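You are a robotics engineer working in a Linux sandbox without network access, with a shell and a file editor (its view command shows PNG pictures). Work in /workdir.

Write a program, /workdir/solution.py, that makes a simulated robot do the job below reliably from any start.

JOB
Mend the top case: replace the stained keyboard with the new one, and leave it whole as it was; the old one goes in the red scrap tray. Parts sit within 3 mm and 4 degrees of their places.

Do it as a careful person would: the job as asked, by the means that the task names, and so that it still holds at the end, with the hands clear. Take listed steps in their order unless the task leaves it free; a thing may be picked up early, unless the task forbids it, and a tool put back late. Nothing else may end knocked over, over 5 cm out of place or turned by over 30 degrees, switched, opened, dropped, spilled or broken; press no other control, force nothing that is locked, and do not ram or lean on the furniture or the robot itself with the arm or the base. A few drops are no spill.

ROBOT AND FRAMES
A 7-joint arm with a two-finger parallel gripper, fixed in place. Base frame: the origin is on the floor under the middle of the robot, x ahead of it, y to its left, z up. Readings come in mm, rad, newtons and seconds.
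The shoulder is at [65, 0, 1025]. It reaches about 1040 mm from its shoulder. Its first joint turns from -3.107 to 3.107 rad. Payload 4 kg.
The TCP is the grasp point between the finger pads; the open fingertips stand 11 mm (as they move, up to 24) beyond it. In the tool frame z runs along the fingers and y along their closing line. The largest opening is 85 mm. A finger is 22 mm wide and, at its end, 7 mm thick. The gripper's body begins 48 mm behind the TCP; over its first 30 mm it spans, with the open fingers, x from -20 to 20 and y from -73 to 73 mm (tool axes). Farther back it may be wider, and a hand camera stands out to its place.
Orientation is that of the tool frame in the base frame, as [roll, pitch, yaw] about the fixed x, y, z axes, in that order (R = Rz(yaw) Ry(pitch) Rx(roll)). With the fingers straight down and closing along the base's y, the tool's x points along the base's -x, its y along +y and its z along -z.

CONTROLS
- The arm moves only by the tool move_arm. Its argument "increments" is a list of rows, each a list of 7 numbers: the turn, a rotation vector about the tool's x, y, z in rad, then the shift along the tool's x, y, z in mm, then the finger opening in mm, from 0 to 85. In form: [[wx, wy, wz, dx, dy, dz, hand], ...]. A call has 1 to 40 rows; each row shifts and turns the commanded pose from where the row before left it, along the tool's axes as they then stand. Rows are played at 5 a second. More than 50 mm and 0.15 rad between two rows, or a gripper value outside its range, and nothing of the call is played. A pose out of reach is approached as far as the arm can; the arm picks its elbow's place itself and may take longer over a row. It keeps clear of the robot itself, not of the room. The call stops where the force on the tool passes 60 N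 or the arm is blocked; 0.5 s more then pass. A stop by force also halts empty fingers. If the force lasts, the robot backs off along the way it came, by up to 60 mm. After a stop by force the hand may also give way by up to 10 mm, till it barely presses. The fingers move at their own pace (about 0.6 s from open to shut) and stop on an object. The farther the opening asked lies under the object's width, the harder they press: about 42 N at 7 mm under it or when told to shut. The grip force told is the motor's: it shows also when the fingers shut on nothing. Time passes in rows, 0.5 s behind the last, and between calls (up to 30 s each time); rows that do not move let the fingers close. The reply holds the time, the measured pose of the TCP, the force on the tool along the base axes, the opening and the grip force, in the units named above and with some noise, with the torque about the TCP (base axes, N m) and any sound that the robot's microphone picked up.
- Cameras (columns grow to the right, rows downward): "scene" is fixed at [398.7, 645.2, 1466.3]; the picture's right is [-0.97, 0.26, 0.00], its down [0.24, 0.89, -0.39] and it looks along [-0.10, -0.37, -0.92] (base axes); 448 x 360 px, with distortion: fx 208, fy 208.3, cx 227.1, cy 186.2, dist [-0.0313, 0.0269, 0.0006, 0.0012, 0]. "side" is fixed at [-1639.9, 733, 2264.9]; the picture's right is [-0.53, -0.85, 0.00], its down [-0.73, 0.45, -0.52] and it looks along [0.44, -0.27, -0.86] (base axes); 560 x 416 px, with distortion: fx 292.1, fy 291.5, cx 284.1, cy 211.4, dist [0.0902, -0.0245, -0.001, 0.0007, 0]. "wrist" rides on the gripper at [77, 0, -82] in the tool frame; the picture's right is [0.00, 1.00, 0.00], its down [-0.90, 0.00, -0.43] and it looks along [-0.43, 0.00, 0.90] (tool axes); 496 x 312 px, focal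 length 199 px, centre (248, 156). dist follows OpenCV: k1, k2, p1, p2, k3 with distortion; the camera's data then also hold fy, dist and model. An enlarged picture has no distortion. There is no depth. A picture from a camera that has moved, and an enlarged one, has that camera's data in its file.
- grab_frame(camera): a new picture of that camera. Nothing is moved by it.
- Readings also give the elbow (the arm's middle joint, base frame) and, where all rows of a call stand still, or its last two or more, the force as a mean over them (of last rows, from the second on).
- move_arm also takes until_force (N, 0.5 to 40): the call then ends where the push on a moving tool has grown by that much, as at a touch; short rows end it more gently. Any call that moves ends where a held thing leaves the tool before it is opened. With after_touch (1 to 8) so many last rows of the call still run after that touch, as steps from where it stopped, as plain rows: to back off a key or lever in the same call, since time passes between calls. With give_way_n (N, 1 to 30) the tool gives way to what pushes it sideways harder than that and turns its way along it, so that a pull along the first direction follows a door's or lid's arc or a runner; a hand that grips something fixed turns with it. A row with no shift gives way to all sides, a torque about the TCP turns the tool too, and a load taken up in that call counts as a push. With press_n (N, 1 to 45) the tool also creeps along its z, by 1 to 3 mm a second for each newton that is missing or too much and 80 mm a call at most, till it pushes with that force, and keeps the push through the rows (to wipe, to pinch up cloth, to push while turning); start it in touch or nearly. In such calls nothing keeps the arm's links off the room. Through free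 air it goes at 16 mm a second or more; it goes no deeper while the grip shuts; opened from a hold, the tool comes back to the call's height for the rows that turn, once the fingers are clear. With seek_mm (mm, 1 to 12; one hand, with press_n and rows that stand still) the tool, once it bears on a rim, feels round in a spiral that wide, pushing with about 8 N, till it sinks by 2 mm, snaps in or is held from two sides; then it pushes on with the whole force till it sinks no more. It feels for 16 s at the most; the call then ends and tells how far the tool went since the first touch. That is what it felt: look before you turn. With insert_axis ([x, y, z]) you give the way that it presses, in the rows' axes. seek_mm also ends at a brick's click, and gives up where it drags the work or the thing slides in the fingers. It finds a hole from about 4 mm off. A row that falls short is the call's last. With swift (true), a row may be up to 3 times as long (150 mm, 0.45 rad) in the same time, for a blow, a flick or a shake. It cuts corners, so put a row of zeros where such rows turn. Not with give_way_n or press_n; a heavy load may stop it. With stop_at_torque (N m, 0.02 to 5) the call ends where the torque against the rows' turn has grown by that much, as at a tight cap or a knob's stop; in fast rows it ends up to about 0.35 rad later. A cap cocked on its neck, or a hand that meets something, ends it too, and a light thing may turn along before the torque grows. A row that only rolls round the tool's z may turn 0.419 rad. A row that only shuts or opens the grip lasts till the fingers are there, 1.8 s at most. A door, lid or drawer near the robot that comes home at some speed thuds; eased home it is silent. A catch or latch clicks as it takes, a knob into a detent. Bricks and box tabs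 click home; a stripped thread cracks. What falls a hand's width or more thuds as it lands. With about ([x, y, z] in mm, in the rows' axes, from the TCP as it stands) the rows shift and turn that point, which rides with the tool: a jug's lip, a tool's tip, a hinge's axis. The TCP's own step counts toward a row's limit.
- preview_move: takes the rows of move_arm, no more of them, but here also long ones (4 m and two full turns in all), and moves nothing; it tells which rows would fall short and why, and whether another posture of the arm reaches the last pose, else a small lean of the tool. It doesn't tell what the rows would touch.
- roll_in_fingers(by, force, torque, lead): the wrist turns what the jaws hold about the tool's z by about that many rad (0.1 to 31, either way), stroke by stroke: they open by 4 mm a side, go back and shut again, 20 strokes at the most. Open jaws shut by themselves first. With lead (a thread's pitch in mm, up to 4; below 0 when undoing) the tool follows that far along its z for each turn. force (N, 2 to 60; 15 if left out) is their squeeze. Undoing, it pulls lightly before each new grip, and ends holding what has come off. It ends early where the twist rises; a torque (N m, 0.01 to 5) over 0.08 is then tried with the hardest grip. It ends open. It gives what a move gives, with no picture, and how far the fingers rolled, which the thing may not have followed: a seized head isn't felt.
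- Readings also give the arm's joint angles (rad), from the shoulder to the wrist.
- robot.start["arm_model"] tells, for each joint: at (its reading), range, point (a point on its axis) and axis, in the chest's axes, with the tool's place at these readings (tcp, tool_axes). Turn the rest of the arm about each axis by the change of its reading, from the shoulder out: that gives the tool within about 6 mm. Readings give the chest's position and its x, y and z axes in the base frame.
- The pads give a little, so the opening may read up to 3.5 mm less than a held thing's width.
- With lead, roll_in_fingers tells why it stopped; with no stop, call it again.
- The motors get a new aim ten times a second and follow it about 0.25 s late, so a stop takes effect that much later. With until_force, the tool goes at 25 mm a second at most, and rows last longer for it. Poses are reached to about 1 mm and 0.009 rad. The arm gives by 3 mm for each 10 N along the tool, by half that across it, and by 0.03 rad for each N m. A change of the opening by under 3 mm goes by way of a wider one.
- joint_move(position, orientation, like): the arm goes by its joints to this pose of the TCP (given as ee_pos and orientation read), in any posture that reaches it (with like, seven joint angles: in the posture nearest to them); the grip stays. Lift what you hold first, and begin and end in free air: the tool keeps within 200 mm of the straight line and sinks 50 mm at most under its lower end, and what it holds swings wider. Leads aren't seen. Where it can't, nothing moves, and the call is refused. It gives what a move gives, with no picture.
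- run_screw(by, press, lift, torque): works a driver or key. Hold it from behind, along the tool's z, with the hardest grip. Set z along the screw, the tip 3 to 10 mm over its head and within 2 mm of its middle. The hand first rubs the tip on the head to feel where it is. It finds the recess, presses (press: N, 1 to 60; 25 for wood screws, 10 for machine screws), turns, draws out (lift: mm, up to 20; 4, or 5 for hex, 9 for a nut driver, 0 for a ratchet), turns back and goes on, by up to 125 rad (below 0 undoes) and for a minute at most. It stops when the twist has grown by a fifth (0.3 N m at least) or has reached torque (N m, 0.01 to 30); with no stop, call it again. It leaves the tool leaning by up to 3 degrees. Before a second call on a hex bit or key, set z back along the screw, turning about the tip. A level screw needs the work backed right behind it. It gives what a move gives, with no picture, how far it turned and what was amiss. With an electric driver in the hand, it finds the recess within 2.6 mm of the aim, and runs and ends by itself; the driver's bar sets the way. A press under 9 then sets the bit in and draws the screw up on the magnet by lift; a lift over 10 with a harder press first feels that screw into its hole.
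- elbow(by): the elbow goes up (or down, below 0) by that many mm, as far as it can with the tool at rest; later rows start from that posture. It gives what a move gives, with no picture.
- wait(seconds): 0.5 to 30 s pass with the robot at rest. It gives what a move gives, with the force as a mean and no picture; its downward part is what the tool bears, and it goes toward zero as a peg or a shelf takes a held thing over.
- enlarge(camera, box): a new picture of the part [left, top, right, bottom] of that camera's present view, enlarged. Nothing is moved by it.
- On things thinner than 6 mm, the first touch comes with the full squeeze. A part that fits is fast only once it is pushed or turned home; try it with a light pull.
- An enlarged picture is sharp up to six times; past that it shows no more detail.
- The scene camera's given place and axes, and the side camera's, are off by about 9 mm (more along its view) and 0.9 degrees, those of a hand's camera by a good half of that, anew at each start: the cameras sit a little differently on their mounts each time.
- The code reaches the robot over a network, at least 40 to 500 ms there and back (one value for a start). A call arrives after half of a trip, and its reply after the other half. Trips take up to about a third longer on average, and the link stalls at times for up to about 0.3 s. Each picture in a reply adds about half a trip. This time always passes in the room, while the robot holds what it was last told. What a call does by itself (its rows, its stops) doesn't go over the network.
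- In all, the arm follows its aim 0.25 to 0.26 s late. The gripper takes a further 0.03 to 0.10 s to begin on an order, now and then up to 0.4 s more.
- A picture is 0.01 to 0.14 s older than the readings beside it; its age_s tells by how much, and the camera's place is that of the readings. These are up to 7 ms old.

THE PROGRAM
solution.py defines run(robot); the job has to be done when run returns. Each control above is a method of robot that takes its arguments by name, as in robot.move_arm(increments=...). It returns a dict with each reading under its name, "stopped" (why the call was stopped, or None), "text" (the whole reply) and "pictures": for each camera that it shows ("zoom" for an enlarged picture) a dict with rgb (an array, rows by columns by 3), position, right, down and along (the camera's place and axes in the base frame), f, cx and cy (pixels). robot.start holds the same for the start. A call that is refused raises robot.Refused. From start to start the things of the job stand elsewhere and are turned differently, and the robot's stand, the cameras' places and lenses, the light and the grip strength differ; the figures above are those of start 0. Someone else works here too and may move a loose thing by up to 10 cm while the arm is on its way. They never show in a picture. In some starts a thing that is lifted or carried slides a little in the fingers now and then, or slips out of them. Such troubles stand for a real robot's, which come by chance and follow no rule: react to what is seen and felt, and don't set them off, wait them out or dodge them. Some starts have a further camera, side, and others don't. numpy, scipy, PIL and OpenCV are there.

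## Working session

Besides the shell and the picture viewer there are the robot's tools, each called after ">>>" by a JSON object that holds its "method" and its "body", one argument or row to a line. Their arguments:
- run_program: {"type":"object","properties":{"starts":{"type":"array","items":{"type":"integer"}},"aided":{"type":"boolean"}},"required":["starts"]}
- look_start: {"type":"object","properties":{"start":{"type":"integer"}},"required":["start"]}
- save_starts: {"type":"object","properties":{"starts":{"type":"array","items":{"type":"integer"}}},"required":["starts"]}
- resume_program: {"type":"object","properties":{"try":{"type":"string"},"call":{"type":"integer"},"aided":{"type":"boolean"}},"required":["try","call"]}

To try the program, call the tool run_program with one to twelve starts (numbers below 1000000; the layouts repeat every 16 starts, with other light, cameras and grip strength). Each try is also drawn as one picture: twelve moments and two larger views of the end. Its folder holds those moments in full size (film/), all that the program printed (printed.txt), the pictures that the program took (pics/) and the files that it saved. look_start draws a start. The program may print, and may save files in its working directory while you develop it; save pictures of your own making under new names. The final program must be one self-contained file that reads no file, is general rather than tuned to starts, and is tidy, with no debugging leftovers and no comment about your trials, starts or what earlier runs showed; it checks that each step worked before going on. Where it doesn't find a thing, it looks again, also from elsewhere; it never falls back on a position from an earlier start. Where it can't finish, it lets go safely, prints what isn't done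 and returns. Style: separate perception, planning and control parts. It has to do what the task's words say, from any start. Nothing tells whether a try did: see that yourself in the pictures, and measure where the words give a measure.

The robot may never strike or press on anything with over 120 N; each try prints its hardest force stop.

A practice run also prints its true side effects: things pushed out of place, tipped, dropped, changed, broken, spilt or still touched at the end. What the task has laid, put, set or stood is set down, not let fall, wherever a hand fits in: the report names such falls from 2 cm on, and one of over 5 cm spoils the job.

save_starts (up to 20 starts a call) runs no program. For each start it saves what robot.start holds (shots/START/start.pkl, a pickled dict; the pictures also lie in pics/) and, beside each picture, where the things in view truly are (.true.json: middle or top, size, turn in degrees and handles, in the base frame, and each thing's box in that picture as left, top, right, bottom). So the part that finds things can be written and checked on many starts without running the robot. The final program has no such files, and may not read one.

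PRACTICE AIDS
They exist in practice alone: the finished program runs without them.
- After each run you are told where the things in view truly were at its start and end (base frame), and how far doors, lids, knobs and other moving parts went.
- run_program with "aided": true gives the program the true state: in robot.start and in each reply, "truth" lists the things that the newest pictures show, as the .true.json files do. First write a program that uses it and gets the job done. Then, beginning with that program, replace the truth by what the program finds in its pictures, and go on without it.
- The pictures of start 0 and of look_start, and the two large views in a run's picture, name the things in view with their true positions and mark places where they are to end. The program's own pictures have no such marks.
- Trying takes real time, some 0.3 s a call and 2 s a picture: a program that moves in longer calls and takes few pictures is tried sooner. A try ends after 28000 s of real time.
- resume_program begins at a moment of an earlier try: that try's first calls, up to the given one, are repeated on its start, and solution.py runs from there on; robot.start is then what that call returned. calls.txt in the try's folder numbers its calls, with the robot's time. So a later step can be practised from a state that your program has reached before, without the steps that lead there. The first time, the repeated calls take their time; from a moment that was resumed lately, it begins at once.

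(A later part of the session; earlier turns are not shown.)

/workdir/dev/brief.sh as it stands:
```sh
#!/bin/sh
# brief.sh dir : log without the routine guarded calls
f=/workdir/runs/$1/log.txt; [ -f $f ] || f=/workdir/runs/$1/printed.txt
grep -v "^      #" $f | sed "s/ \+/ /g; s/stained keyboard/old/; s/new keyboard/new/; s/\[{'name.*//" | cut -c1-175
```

>>> {"method": "run_program", "body": {
  "starts": [11,12,13,14,15,21],
  "aided": true
}}

```text
start 11: the program ran to its end; ended at 604 s after 377 calls; force stops 0; side effects: none; picture: runs/020_start11/film.png
truly, at the start (base frame, mm): new keyboard middle [190.0, 565.0, 751.0], turned -126.0 degrees; backing plate middle [484.0, 400.0, 764.0], turned -45.0 degrees; steel bracket middle [376.0, 508.0, 765.0], turned -45.0 degrees; retaining cap middle [337.0, 485.0, 767.0], turned -45.0 degrees; retaining cap middle [399.0, 547.0, 767.0], turned -45.0 degrees; stained keyboard middle [484.0, 400.0, 764.0], turned -45.0 degrees; red scrap tray top [689.0, 142.0, 744.0], turned -45.0 degrees; address label middle [138.0, 788.0, 815.0], turned -45.0 degrees
truly, at the end (base frame, mm): new keyboard middle [484.0, 399.0, 764.0], turned -45.0 degrees; backing plate middle [485.0, 400.0, 764.0], turned -45.0 degrees; steel bracket middle [377.0, 508.0, 765.0], turned -45.0 degrees; retaining cap middle [337.0, 485.0, 767.0], turned -45.0 degrees; retaining cap middle [399.0, 547.0, 767.0], turned -45.0 degrees; retaining cap middle [569.0, 253.0, 766.0], turned -45.0 degrees; retaining cap middle [631.0, 315.0, 766.0], turned -45.0 degrees; stained keyboard middle [689.0, 143.0, 755.0], turned -135.0 degrees; red scrap tray top [689.0, 142.0, 744.0], turned -45.0 degrees; leaflet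 middle [602.0, 620.0, 873.0], turned -42.0 degrees; red scrap tray middle [689.0, 142.0, 752.0], turned -45.0 degrees
truly, parts that move: brown mailer right inner wall turns from 90 (shut) to 0 (open) degrees: 0 at the start, 0 to 0 on the way, 0 at the end; brown mailer right outer wall turns from 90 (shut) to 0 (open) degrees: 0 at the start, 0 to 0 on the way, 0 at the end; brown mailer right back ear turns from 90 (shut) to 0 (open) degrees: 0 at the start, 0 to 0 on the way, 0 at the end; brown mailer right front ear turns from 90 (shut) to 0 (open) degrees: -0 at the start, -0 to -0 on the way, -0 at the end; brown mailer right lid wing turns from 90 (shut) to 0 (open) degrees: 0 at the start, 0 to 0 on the way, 0 at the end
The keyboard is replaced.
END clock 603.2 calls 377 views 82 cpu 17 max q [1.61 1.11 1.25 2.38 0.82 1.36 1.96] min elbow 1210.2

start 12: the program ran to its end; ended at 687 s after 407 calls; force stops 0; side effects: none; picture: runs/020_start12/film.png
truly, at the start (base frame, mm): new keyboard middle [97.0, 697.0, 751.0], turned -113.0 degrees; backing plate middle [378.0, 506.0, 764.0], turned -45.0 degrees; steel bracket middle [270.0, 614.0, 765.0], turned -45.0 degrees; retaining cap middle [463.0, 359.0, 766.0], turned -45.0 degrees; retaining cap middle [525.0, 421.0, 766.0], turned -45.0 degrees; stained keyboard middle [378.0, 506.0, 764.0], turned -45.0 degrees; red scrap tray top [593.0, 237.0, 744.0], turned -39.0 degrees; red scrap tray middle [593.0, 237.0, 752.0], turned -39.0 degrees; wireless card middle [573.0, -247.0, 901.0], turned -38.0 degrees; wireless card middle [538.0, -283.0, 901.0], turned -45.0 degrees
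truly, at the end (base frame, mm): new keyboard middle [379.0, 506.0, 764.0], turned -45.0 degrees; backing plate middle [379.0, 506.0, 764.0], turned -45.0 degrees; steel bracket middle [270.0, 613.0, 765.0], turned -45.0 degrees; retaining cap middle [231.0, 591.0, 767.0], turned -45.0 degrees; retaining cap middle [293.0, 653.0, 767.0], turned -45.0 degrees; retaining cap middle [463.0, 359.0, 766.0], turned -45.0 degrees; retaining cap middle [525.0, 421.0, 766.0], turned -45.0 degrees; stained keyboard middle [595.0, 238.0, 755.0], turned -129.0 degrees; red scrap tray top [593.0, 237.0, 744.0], turned -39.0 degrees; leaflet middle [540.0, 702.0, 873.0], turned -53.0 degrees; red scrap tray middle [593.0, 237.0, 752.0], turned -39.0 degrees
truly, parts that move: brown mailer right inner wall turns from 90 (shut) to 0 (open) degrees: 0 at the start, 0 to 0 on the way, 0 at the end; brown mailer right wall top turns from 90 (shut) to 0 (open) degrees: 0 at the start, 0 to 0 on the way, 0 at the end; brown mailer right outer wall turns from 90 (shut) to 0 (open) degrees: 0 at the start, 0 to 0 on the way, 0 at the end; brown mailer right back ear turns from 90 (shut) to 0 (open) degrees: 0 at the start, 0 to 0 on the way, 0 at the end; brown mailer right front ear turns from 90 (shut) to 0 (open) degrees: -0 at the start, -0 to -0 on the way, -0 at the end; brown mailer right lid wing turns from 90 (shut) to 0 (open) degrees: 0 at the start, 0 to 0 on the way, 0 at the end
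The keyboard is replaced.
END clock 686.9 calls 407 views 83 cpu 18 max q [1.45 1.3  1.21 2.28 0.91 1.46 2.04] min elbow 1139.3

start 13: the program ran to its end; ended at 806 s after 454 calls; force stops 0; side effects: none; picture: runs/020_start13/film.png
truly, at the start (base frame, mm): new keyboard middle [193.0, 705.0, 751.0], turned 44.0 degrees; backing plate middle [484.0, 470.0, 764.0], turned -45.0 degrees; steel bracket middle [376.0, 579.0, 765.0], turned -45.0 degrees; retaining cap middle [337.0, 555.0, 767.0], turned -45.0 degrees; retaining cap middle [399.0, 617.0, 767.0], turned -45.0 degrees; retaining cap middle [569.0, 323.0, 766.0], turned -45.0 degrees; retaining cap middle [631.0, 386.0, 766.0], turned -45.0 degrees; stained keyboard middle [484.0, 470.0, 764.0], turned -45.0 degrees; red scrap tray top [679.0, 197.0, 744.0], turned -49.0 degrees; red scrap tray middle [679.0, 197.0, 752.0], turned -49.0 degrees
truly, at the end (base frame, mm): new keyboard middle [485.0, 470.0, 764.0], turned -45.0 degrees; backing plate middle [483.0, 470.0, 764.0], turned -45.0 degrees; steel bracket middle [376.0, 579.0, 765.0], turned -45.0 degrees; retaining cap middle [337.0, 555.0, 767.0], turned -45.0 degrees; retaining cap middle [399.0, 617.0, 767.0], turned -45.0 degrees; retaining cap middle [569.0, 323.0, 766.0], turned -45.0 degrees; retaining cap middle [631.0, 386.0, 766.0], turned -45.0 degrees; stained keyboard middle [679.0, 197.0, 755.0], turned -139.0 degrees; red scrap tray top [679.0, 197.0, 744.0], turned -49.0 degrees; leaflet middle [702.0, 613.0, 873.0], turned -50.0 degrees; red scrap tray middle [679.0, 197.0, 752.0], turned -49.0 degrees
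truly, parts that move: brown mailer right inner wall turns from 90 (shut) to 0 (open) degrees: 0 at the start, 0 to 0 on the way, 0 at the end; brown mailer right wall top turns from 90 (shut) to 0 (open) degrees: 0 at the start, 0 to 0 on the way, 0 at the end; brown mailer right back ear turns from 90 (shut) to 0 (open) degrees: 0 at the start, 0 to 0 on the way, 0 at the end; brown mailer right outer wall turns from 90 (shut) to 0 (open) degrees: 0 at the start, 0 to 0 on the way, 0 at the end; brown mailer right lid wing turns from 90 (shut) to 0 (open) degrees: 0 at the start, 0 to 0 on the way, 0 at the end; brown mailer right front ear turns from 90 (shut) to 0 (open) degrees: -0 at the start, -0 to -0 on the way, -0 at the end
The plate has slipped out of the fingers.
The plate has slipped out of the fingers.
The keyboard is replaced.
END clock 805.5 calls 454 views 94 cpu 81 max q [1.52 1.26 1.11 2.28 0.62 1.45 1.79] min elbow 1151.7

start 14: the program ran to its end; ended at 720 s after 398 calls; force stops 0; side effects: none; picture: runs/020_start14/film.png
truly, at the start (base frame, mm): new keyboard middle [231.0, 552.0, 751.0], turned 40.0 degrees; backing plate middle [484.0, 400.0, 764.0], turned -45.0 degrees; steel bracket middle [376.0, 508.0, 765.0], turned -45.0 degrees; retaining cap middle [337.0, 485.0, 767.0], turned -45.0 degrees; retaining cap middle [399.0, 547.0, 767.0], turned -45.0 degrees; retaining cap middle [569.0, 253.0, 766.0], turned -45.0 degrees; retaining cap middle [631.0, 315.0, 766.0], turned -45.0 degrees; stained keyboard middle [484.0, 400.0, 764.0], turned -45.0 degrees; red scrap tray top [664.0, 108.0, 744.0], turned -46.0 degrees; leaflet middle [606.0, 619.0, 873.0], turned -39.0 degrees
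truly, at the end (base frame, mm): new keyboard middle [483.0, 400.0, 764.0], turned -45.0 degrees; backing plate middle [484.0, 401.0, 764.0], turned -45.0 degrees; steel bracket middle [376.0, 508.0, 765.0], turned -45.0 degrees; retaining cap middle [337.0, 485.0, 767.0], turned -45.0 degrees; retaining cap middle [399.0, 547.0, 767.0], turned -45.0 degrees; retaining cap middle [569.0, 253.0, 765.0], turned -46.0 degrees; retaining cap middle [631.0, 315.0, 766.0], turned -47.0 degrees; stained keyboard middle [664.0, 109.0, 755.0], turned -136.0 degrees; red scrap tray top [664.0, 108.0, 744.0], turned -46.0 degrees; leaflet middle [606.0, 619.0, 873.0], turned -39.0 degrees; red scrap tray middle [664.0, 108.0, 752.0], turned -46.0 degrees
truly, parts that move: brown mailer right inner wall turns from 90 (shut) to 0 (open) degrees: 0 at the start, 0 to 0 on the way, 0 at the end
The stained keyboard has slipped out of the fingers.
The keyboard is replaced.
END clock 719.8 calls 398 views 88 cpu 46 max q [1.49 1.1  1.26 2.38 0.75 1.3  1.92] min elbow 1210.3

start 15: the program ran to its end; ended at 697 s after 422 calls; force stops 0; side effects: none; picture: runs/020_start15/film.png
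truly, at the start (base frame, mm): new keyboard middle [205.0, 802.0, 751.0], turned -135.0 degrees; backing plate middle [378.0, 506.0, 764.0], turned -45.0 degrees; steel bracket middle [270.0, 614.0, 765.0], turned -45.0 degrees; retaining cap middle [293.0, 653.0, 767.0], turned -45.0 degrees; retaining cap middle [463.0, 359.0, 766.0], turned -45.0 degrees; retaining cap middle [525.0, 421.0, 766.0], turned -45.0 degrees; stained keyboard middle [378.0, 506.0, 764.0], turned -45.0 degrees; red scrap tray top [580.0, 216.0, 744.0], turned -65.0 degrees; red scrap tray middle [580.0, 216.0, 752.0], turned -65.0 degrees
truly, at the end (base frame, mm): new keyboard middle [377.0, 506.0, 764.0], turned -45.0 degrees; backing plate middle [378.0, 506.0, 764.0], turned -45.0 degrees; steel bracket middle [270.0, 614.0, 765.0], turned -46.0 degrees; retaining cap middle [231.0, 591.0, 767.0], turned -44.0 degrees; retaining cap middle [293.0, 653.0, 767.0], turned -44.0 degrees; retaining cap middle [463.0, 359.0, 766.0], turned -45.0 degrees; retaining cap middle [525.0, 421.0, 766.0], turned -45.0 degrees; stained keyboard middle [581.0, 216.0, 755.0], turned -155.0 degrees; red scrap tray top [580.0, 216.0, 744.0], turned -65.0 degrees; leaflet middle [554.0, 713.0, 873.0], turned -48.0 degrees; red scrap tray middle [580.0, 216.0, 752.0], turned -65.0 degrees
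truly, parts that move: brown mailer right inner wall turns from 90 (shut) to 0 (open) degrees: 0 at the start, 0 to 0 on the way, 0 at the end; brown mailer right wall top turns from 90 (shut) to 0 (open) degrees: 0 at the start, 0 to 0 on the way, 0 at the end; brown mailer right lid wing turns from 90 (shut) to 0 (open) degrees: 0 at the start, 0 to 0 on the way, 0 at the end; brown mailer right back ear turns from 90 (shut) to 0 (open) degrees: 0 at the start, 0 to 0 on the way, 0 at the end; brown mailer right outer wall turns from 90 (shut) to 0 (open) degrees: 0 at the start, 0 to 0 on the way, 0 at the end; brown mailer right front ear turns from 90 (shut) to 0 (open) degrees: -0 at the start, -0 to -0 on the way, -0 at the end
The keyboard is replaced.
END clock 696.6 calls 422 views 87 cpu 74 max q [1.74 1.33 1.14 2.29 0.87 1.39 1.71] min elbow 1123.4

start 21: the program ran to its end; ended at 788 s after 406 calls; force stops 0; side effects: none; picture: runs/020_start21/film.png
truly, at the start (base frame, mm): new keyboard middle [534.0, 358.0, 751.0], turned 180.0 degrees; backing plate middle [525.0, 40.0, 764.0], turned -90.0 degrees; steel bracket middle [525.0, 193.0, 765.0], turned -90.0 degrees; retaining cap middle [481.0, 204.0, 767.0], turned -90.0 degrees; retaining cap middle [569.0, 204.0, 767.0], turned -90.0 degrees; retaining cap middle [481.0, -124.0, 766.0], turned -90.0 degrees; retaining cap middle [569.0, -124.0, 766.0], turned -90.0 degrees; stained keyboard middle [525.0, 40.0, 764.0], turned -90.0 degrees; red scrap tray top [465.0, -303.0, 744.0], turned -85.0 degrees; red scrap tray middle [465.0, -303.0, 752.0], turned -85.0 degrees; leaflet middle [793.0, -58.0, 873.0], turned -80.0 degrees
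truly, at the end (base frame, mm): new keyboard middle [526.0, 39.0, 764.0], turned -90.0 degrees; backing plate middle [525.0, 41.0, 764.0], turned -90.0 degrees; steel bracket middle [525.0, 193.0, 765.0], turned -90.0 degrees; retaining cap middle [481.0, 204.0, 767.0], turned -90.0 degrees; retaining cap middle [569.0, 204.0, 767.0], turned -90.0 degrees; retaining cap middle [481.0, -124.0, 766.0], turned -90.0 degrees; retaining cap middle [569.0, -124.0, 766.0], turned -89.0 degrees; stained keyboard middle [465.0, -303.0, 755.0], turned -175.0 degrees; red scrap tray top [465.0, -303.0, 744.0], turned -85.0 degrees; leaflet middle [793.0, -58.0, 873.0], turned -80.0 degrees; red scrap tray middle [465.0, -303.0, 752.0], turned -85.0 degrees
truly, parts that move: brown mailer right inner wall turns from 90 (shut) to 0 (open) degrees: 0 at the start, 0 to 0 on the way, 0 at the end; brown mailer right back ear turns from 90 (shut) to 0 (open) degrees: 0 at the start, 0 to 0 on the way, 0 at the end; brown mailer right outer wall turns from 90 (shut) to 0 (open) degrees: 0 at the start, 0 to 0 on the way, 0 at the end; brown mailer right lid wing turns from 90 (shut) to 0 (open) degrees: 0 at the start, 0 to 0 on the way, 0 at the end; brown mailer right front ear turns from 90 (shut) to 0 (open) degrees: -0 at the start, -0 to -0 on the way, -0 at the end
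The keyboard is replaced.
END clock 787.4 calls 406 views 83 cpu 42 max q [1.07 0.98 1.44 2.48 0.77 1.17 1.96] min elbow 1257.5
```

```bash
cd /workdir; ls runs | tail -7; dev/brief.sh 020_start13 | grep -v " cap " | head -90
```

```text
019_start3
020_start11
020_start12
020_start13
020_start14
020_start15
020_start21
 holder 0.39 [445.8 438.8 750. ] y134.00 rp[0. 0.]
 holder 0.40 [463.8 444.8 750. ] y136.00 rp[0. 0.]
 holder 0.45 [459.48 448.97 750. ] y136.00 rp[0. 0.]
 cal [484.48 470.46 748.8 ] y-44.92 rp[0. 0.] sup 0.96 corr [ 0.91 5.94 -0.74] [ 1.05 -3.53 -0.8 ] | true-est xy [-0.5 -0.5] yaw -0.1 tilt 0 z [758.0, 770.0]
 cal [484.52 470.5 749.8 ] y-44.92 rp[0. 0.] sup 0.87 corr [-0.06 5.75 -0.94] [ 1.01 -3.7 -1.58] | true-est xy [-0.5 -0.5] yaw -0.1 tilt 0 z [758.0, 770.0]
 grasp (array([ 0., -0., -1.]), array([1., 0., 0.]), '[ 104. -123. 4.5] y180.00 rp[0. 0.]')
 v31 pick bracket True [-153. 0. 10.8] y90.00 rp[0. 0.]
 v32 gauge bracket None sup 1.00 handle [ 0.09 -0.22 25.49] x [1000. -1. -0.] y [ -1. -1000. -0.] | true-est xy [0.3 0.3] yaw -0.0 tilt 0 z [782.0, 793.0]
 v33 gauge bracket None sup 1.00 handle [ 0.09 -0.22 25.49] x [1000. -1. -0.] y [ -1. -1000. 0.] | true-est xy [0.4 0.2] yaw -0.0 tilt 0 z [781.0, 793.0]
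 v34 gauge bracket None sup 0.88 handle [-0.42 -0.11 25.49] x [1000. -1. -0.] y [ -1. -1000. 0.] | true-est xy [-0.2 0.5] yaw -0.3 tilt 0 z [782.0, 794.0]
 lower bracket -0.80 [-0. -0.2 -0.8] y-0.32 rp[-0.04 -0.02]
 v35 recognise 0.93 [ 103.56 -122.89 3.87] y179.67 rp[-0.81 -0.22]
 located bracket [ 103.56 -122.89 3.87] y179.67 rp[-0.81 -0.22] | true-est xy [-0.1 0.6] yaw 0.2 tilt 0 z [753.0, 764.0]
 grasp (array([ 0., 0., -1.]), array([-1., 0., 0.]), '[ 0. -224. -8.5] y-0.00 rp[0. 0.]')
 v36 plain True [ 0. -211. -8.5] y-0.00 rp[0. 0.]
 grasp (array([ 0., 0., -1.]), array([-1., 0., 0.]), '[ 0. -224. -8.5] y-0.00 rp[0. 0.]')
 v36 pick plate True [-0. 0. 9.7] y-0.00 rp[0. 0.]
 v37 gauge plate None sup 0.95 handle [-0.24 -0.15 25.48] x [-1000. 1. 0.] y [ 1. 1000. -1.] | true-est xy [-0.1 -0.2] yaw 0.0 tilt 0 z [781.0, 793.0]
 v38 gauge plate None sup 0.95 handle [-0.25 -0.15 25.46] x [-1000. 1. 0.] y [ 1. 1000. -2.] | true-est xy [-0.5 -0.1] yaw 0.0 tilt 0 z [781.0, 792.0]
The plate has slipped out of the fingers.
 v39 recognise 0.61 [ 3.69 -29.15 6.64] y-0.57 rp[-6.14 -1.73]
 v40 recognise 0.86 [ 0.13 -29.39 22.19] y-0.39 rp[ 4.46 -0.12]
 v41 recognise 0.99 [ 0.13 -30.2 24.73] y-0.37 rp[ 8.97 -0.08]
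 located plate [ 0.13 -30.2 24.73] y-0.37 rp[ 8.97 -0.08] | true-est xy [-0.3 -0. ] yaw 0.3 tilt 9 z [765.0, 794.0]
 grasp (array([ 0., 0., -1.]), array([-1., 0., 0.]), '[ 0. -224. -8.5] y-0.00 rp[0. 0.]')
 v42 pick plate True [ 0.9 -30.32 24.37] y-0.33 rp[ 8.97 -0.07]
 v43 gauge plate None sup 0.90 handle [-0.06 -0.27 25.51] x [-1000. -1. 0.] y [ -1. 1000. 1.] | true-est xy [-1. -0.2] yaw 0.4 tilt 9 z [778.0, 807.0]
 v44 gauge plate None sup 1.00 handle [ 0.11 -0.29 25.48] x [-1000. -1. 4.] y [ -1. 1000. 2.] | true-est xy [-0.2 0.2] yaw 0.3 tilt 0 z [781.0, 794.0]
The plate has slipped out of the fingers.
 v45 recognise 0.65 [ 0.92 -112.58 6.76] y-179.56 rp[ 0.4 -1.71]
 v46 recognise 0.99 [ 0.38 -74. 20.02] y0.68 rp[ 6.47 -1.3 ]
 v47 recognise 0.94 [ 0.51 -74.12 19.77] y0.67 rp[ 7.66 -1.36]
 located plate [ 0.51 -74.12 19.77] y0.67 rp[ 7.66 -1.36] | true-est xy [-0.5 -0.7] yaw 0.2 tilt 7 z [758.0, 790.0]
 grasp (array([ 0., 0., -1.]), array([-1., 0., 0.]), '[ 0. -224. -8.5] y-0.00 rp[0. 0.]')
 v48 pick plate True [ 1.11 -74.22 19.64] y0.80 rp[ 7.66 -1.35]
 v49 gauge plate None sup 0.95 handle [ 0.01 -0.5 25.5 ] x [-1000. -0. 3.] y [ -0. 1000. 1.] | true-est xy [-0.6 0.8] yaw -0.0 tilt 7 z [772.0, 805.0]
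 v50 gauge plate None sup 0.88 handle [-0.13 -0.6 25.49] x [-1000. -2. 2.] y [ -2. 1000. 3.] | true-est xy [-0.6 0.7] yaw 0.1 tilt 1 z [779.0, 795.0]
 v51 gauge plate None sup 0.90 handle [-0.01 -0.51 25.48] x [-1000. -3. 2.] y [ -3. 1000. 4.] | true-est xy [0.4 0.7] yaw -0.0 tilt 1 z [781.0, 795.0]
 lower plate -0.40 [-1.29 0.93 -0.4 ] y-0.04 rp[-0.21 0.12]
 v52 recognise 0.91 [ -3.19 -222.74 -8.79] y0.42 rp[ 0.33 -0.9 ]
 located plate [ -3.19 -222.74 -8.79] y0.42 rp[ 0.33 -0.9 ] | true-est xy [ 1. -1.] yaw -0.5 tilt 0 z [740.0, 751.0]
 v54 recognise 1.00 [-371.42 -39.59 -4.52] y89.05 rp[-0. -0.01]
 v55 recognise 1.00 [-371.41 -39.35 -4.75] y89.02 rp[ 0.02 -0.05]
 located new [-371.41 -39.35 -4.75] y89.02 rp[ 0.02 -0.05] | true-est xy [-0.7 0.1] yaw -0.1 tilt 0 z [740.0, 761.0]
 v56 tray ('1.00', '[330.98 -56.11 13.47] y-93.55 rp[0. 0.01]') 
 v57 tray ('1.00', '[331.05 -55.63 13.46] y-93.55 rp[-0. -0.]') 
 grasp (array([ 0., 0., -1.]), array([-1., 0., 0.]), '[331.05 -55.63 -1.14] y-93.55 rp[-0. -0.]')
 v57 pick old True [-0. 0. 8.1] y-0.00 rp[0. 0.]
 v58 gauge old None sup 1.00 handle [-0.96 0.38 25.44] x [-1000. 2. 3.] y [ 2. 1000. -2.] | true-est xy [ 0. -0.2] yaw -0.1 tilt 0 z [782.0, 803.0]
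 v59 gauge old None sup 1.00 handle [-0.97 0.41 25.39] x [-1000. 4. 5.] y [ 4. 1000. -3.] | true-est xy [-0.3 -0.4] yaw -0.2 tilt 1 z [780.0, 804.0]
 v60 gauge old None sup 1.00 handle [-0.97 0.41 25.34] x [-1000. 4. 6.] y [ 4. 1000. -4.] | true-est xy [ 0.2 -0. ] yaw -0.2 tilt 1 z [781.0, 805.0]
 v61 gauge old None sup 1.00 handle [-0.97 0.41 25.3 ] x [-1000. 5. 7.] y [ 5. 1000. -4.] | true-est xy [0.2 0.3] yaw 0.1 tilt 1 z [780.0, 804.0]
 v62 gauge old None sup 1.00 handle [-0.97 0.41 25.27] x [-1000. 5. 7.] y [ 5. 1000. -4.] | true-est xy [-0.3 0.3] yaw -0.3 tilt 1 z [780.0, 805.0]
 lower old -0.09 [ 0.12 -0.06 -0.09] y-0.17 rp[-0.15 0.27]
 v63 tray ('1.00', '[330.84 -56.03 13.41] y-93.58 rp[-0. -0.]') 
 v64 recognise 1.00 [331.13 -55.85 -0.61] y-93.93 rp[ 0.06 -0.03]
 located old [331.13 -55.85 -0.61] y-93.93 rp[ 0.06 -0.03] | true-est xy [-0.6 -0.1] yaw -0.2 tilt 0 z [744.0, 765.0]
 v66 recognise 1.00 [-371.52 -39.59 -4.54] y89.02 rp[ 0.06 -0.06]
 located new [-371.52 -39.59 -4.54] y89.02 rp[ 0.06 -0.06] | true-est xy [-0.5 0.2] yaw -0.1 tilt 0 z [740.0, 761.0]
 grasp (array([ 0., -0., -1.]), array([1., 0., 0.]), '[-0. 0. 8.4] y-0.00 rp[0. 0.]')
 v67 pick new True [-371.8 -39.86 -4.77] y89.02 rp[ 0.08 -0.06]
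 v68 gauge new None sup 1.00 handle [-0.28 -0.45 25.45] x [1000. -0. -4.] y [ -0. -1000. -2.] | true-est xy [ 0.1 -0.7] yaw -0.2 tilt 0 z [779.0, 801.0]
 v69 gauge new None sup 1.00 handle [-0.25 -0.41 25.41] x [1000. 1. -6.] y [ 1. -1000. -4.] | true-est xy [ 0.9 -0.2] yaw 0.4 tilt 1 z [781.0, 805.0]
 v70 gauge new None sup 1.00 handle [-0.24 -0.37 25.37] x [1000. 1. -7.] y [ 1. -1000. -6.] | true-est xy [ 0.6 -0. ] yaw -0.1 tilt 0 z [782.0, 806.0]
 v71 gauge new None sup 1.00 handle [-0.24 -0.35 25.35] x [1000. 1. -7.] y [ 1. -1000. -7.] | true-est xy [-0.3 -0.4] yaw 0.3 tilt 0 z [779.0, 803.0]
 v72 gauge new None sup 1.00 handle [-0.23 -0.33 25.32] x [1000. 1. -7.] y [ 1. -1000. -7.] | true-est xy [ 0. -0.2] yaw 0.4 tilt 1 z [780.0, 804.0]
 lower new -0.74 [ 0.47 0.3 -0.74] y-0.04 rp[ 0.21 -0.13]
 v73 recognise 1.00 [1.08 0.39 8.4 ] y0.14 rp[ 0.08 -0.01]
 located new [1.08 0.39 8.4 ] y0.14 rp[ 0.08 -0.01] | true-est xy [-0.6 -0. ] yaw -0.2 tilt 0 z [753.0, 774.0]
 seated new True
 v75 recognise 0.91 [ -3.17 -222.39 -9. ] y0.32 rp[ 0.45 -0.98]
 located plate [ -3.17 -222.39 -9. ] y0.32 rp[ 0.45 -0.98] | true-est xy [ 0.8 -1.3] yaw -0.4 tilt 0 z [740.0, 751.0]
 grasp (array([ 0., 0., -1.]), array([-1., 0., 0.]), '[-0. 0. 9.9] y-0.00 rp[0. 0.]')
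 v76 pick plate True [ -0.89 -222.8 -8.77] y0.65 rp[ 0.41 -0.96]
 v77 gauge plate None sup 0.95 handle [ 0.7 -0.41 25.45] x [-1000. -2. 2.] y [ -2. 1000. 1.] | true-est xy [-0.2 1. ] yaw -0.4 tilt 0 z [781.0, 793.0]
 v78 gauge plate None sup 0.90 handle [ 0.76 -0.39 25.39] x [-1000. -5. 5.] y [ -5. 1000. 1.] | true-est xy [0.2 1. ] yaw 0.3 tilt 1 z [779.0, 797.0]
 v79 gauge plate None sup 0.97 handle [ 0.74 -0.41 25.37] x [-1000. -6. 7.] y [ -6. 1000. 2.] | true-est xy [-0. 0.1] yaw 0.1 tilt 1 z [779.0, 794.0]
 lower plate -0.95 [-0.11 -1.13 -0.95] y-0.45 rp[0.24 1.33]
 v80 recognise 0.95 [-0.89 -0.32 10. ] y-0.01 rp[ 0.15 -0.34]
 located plate [-0.89 -0.32 10. ] y-0.01 rp[ 0.15 -0.34] | true-est xy [-0.7 -0.9] yaw -0.1 tilt 0 z [758.0, 770.0]
 seated plate True
 v81 recognise 0.91 [ 103.76 -122.93 4.34] y179.74 rp[-0.16 -0.87]
 located bracket [ 103.76 -122.93 4.34] y179.74 rp[-0.16 -0.87] | true-est xy [-0.2 0.8] yaw 0.2 tilt 0 z [753.0, 764.0]
 grasp (array([ 0., -0., -1.]), array([1., 0., 0.]), '[-153. 0. 11.4] y90.00 rp[0. 0.]')
 v82 pick bracket True [ 104.1 -122.79 3.98] y179.72 rp[-0.16 -0.85]
 v83 gauge bracket None sup 0.85 handle [ 0.42 -0.05 25.52] x [1000. -0. 1.] y [ -0. -1000. 0.] | true-est xy [0.2 0.9] yaw 0.1 tilt 0 z [781.0, 793.0]
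 v84 gauge bracket None sup 0.85 handle [ 0.41 -0.05 25.53] x [1000. -0. 1.] y [ -0. -1000. 0.] | true-est xy [0.4 0.8] yaw 0.1 tilt 1 z [780.0, 793.0]
 v85 gauge bracket None sup 1.00 handle [ 0.78 -0.08 25.55] x [1000. -1. 2.] y [ -1. -1000. 0.] | true-est xy [0.7 0.5] yaw -0.4 tilt 1 z [780.0, 793.0]
 lower bracket -0.12 [ 0.12 0.65 -0.12] y0.28 rp[0.24 0.22]
 v86 recognise 0.98 [-153.9 0.14 10.5 ] y90.14 rp[ 1.87 -0.59]
```

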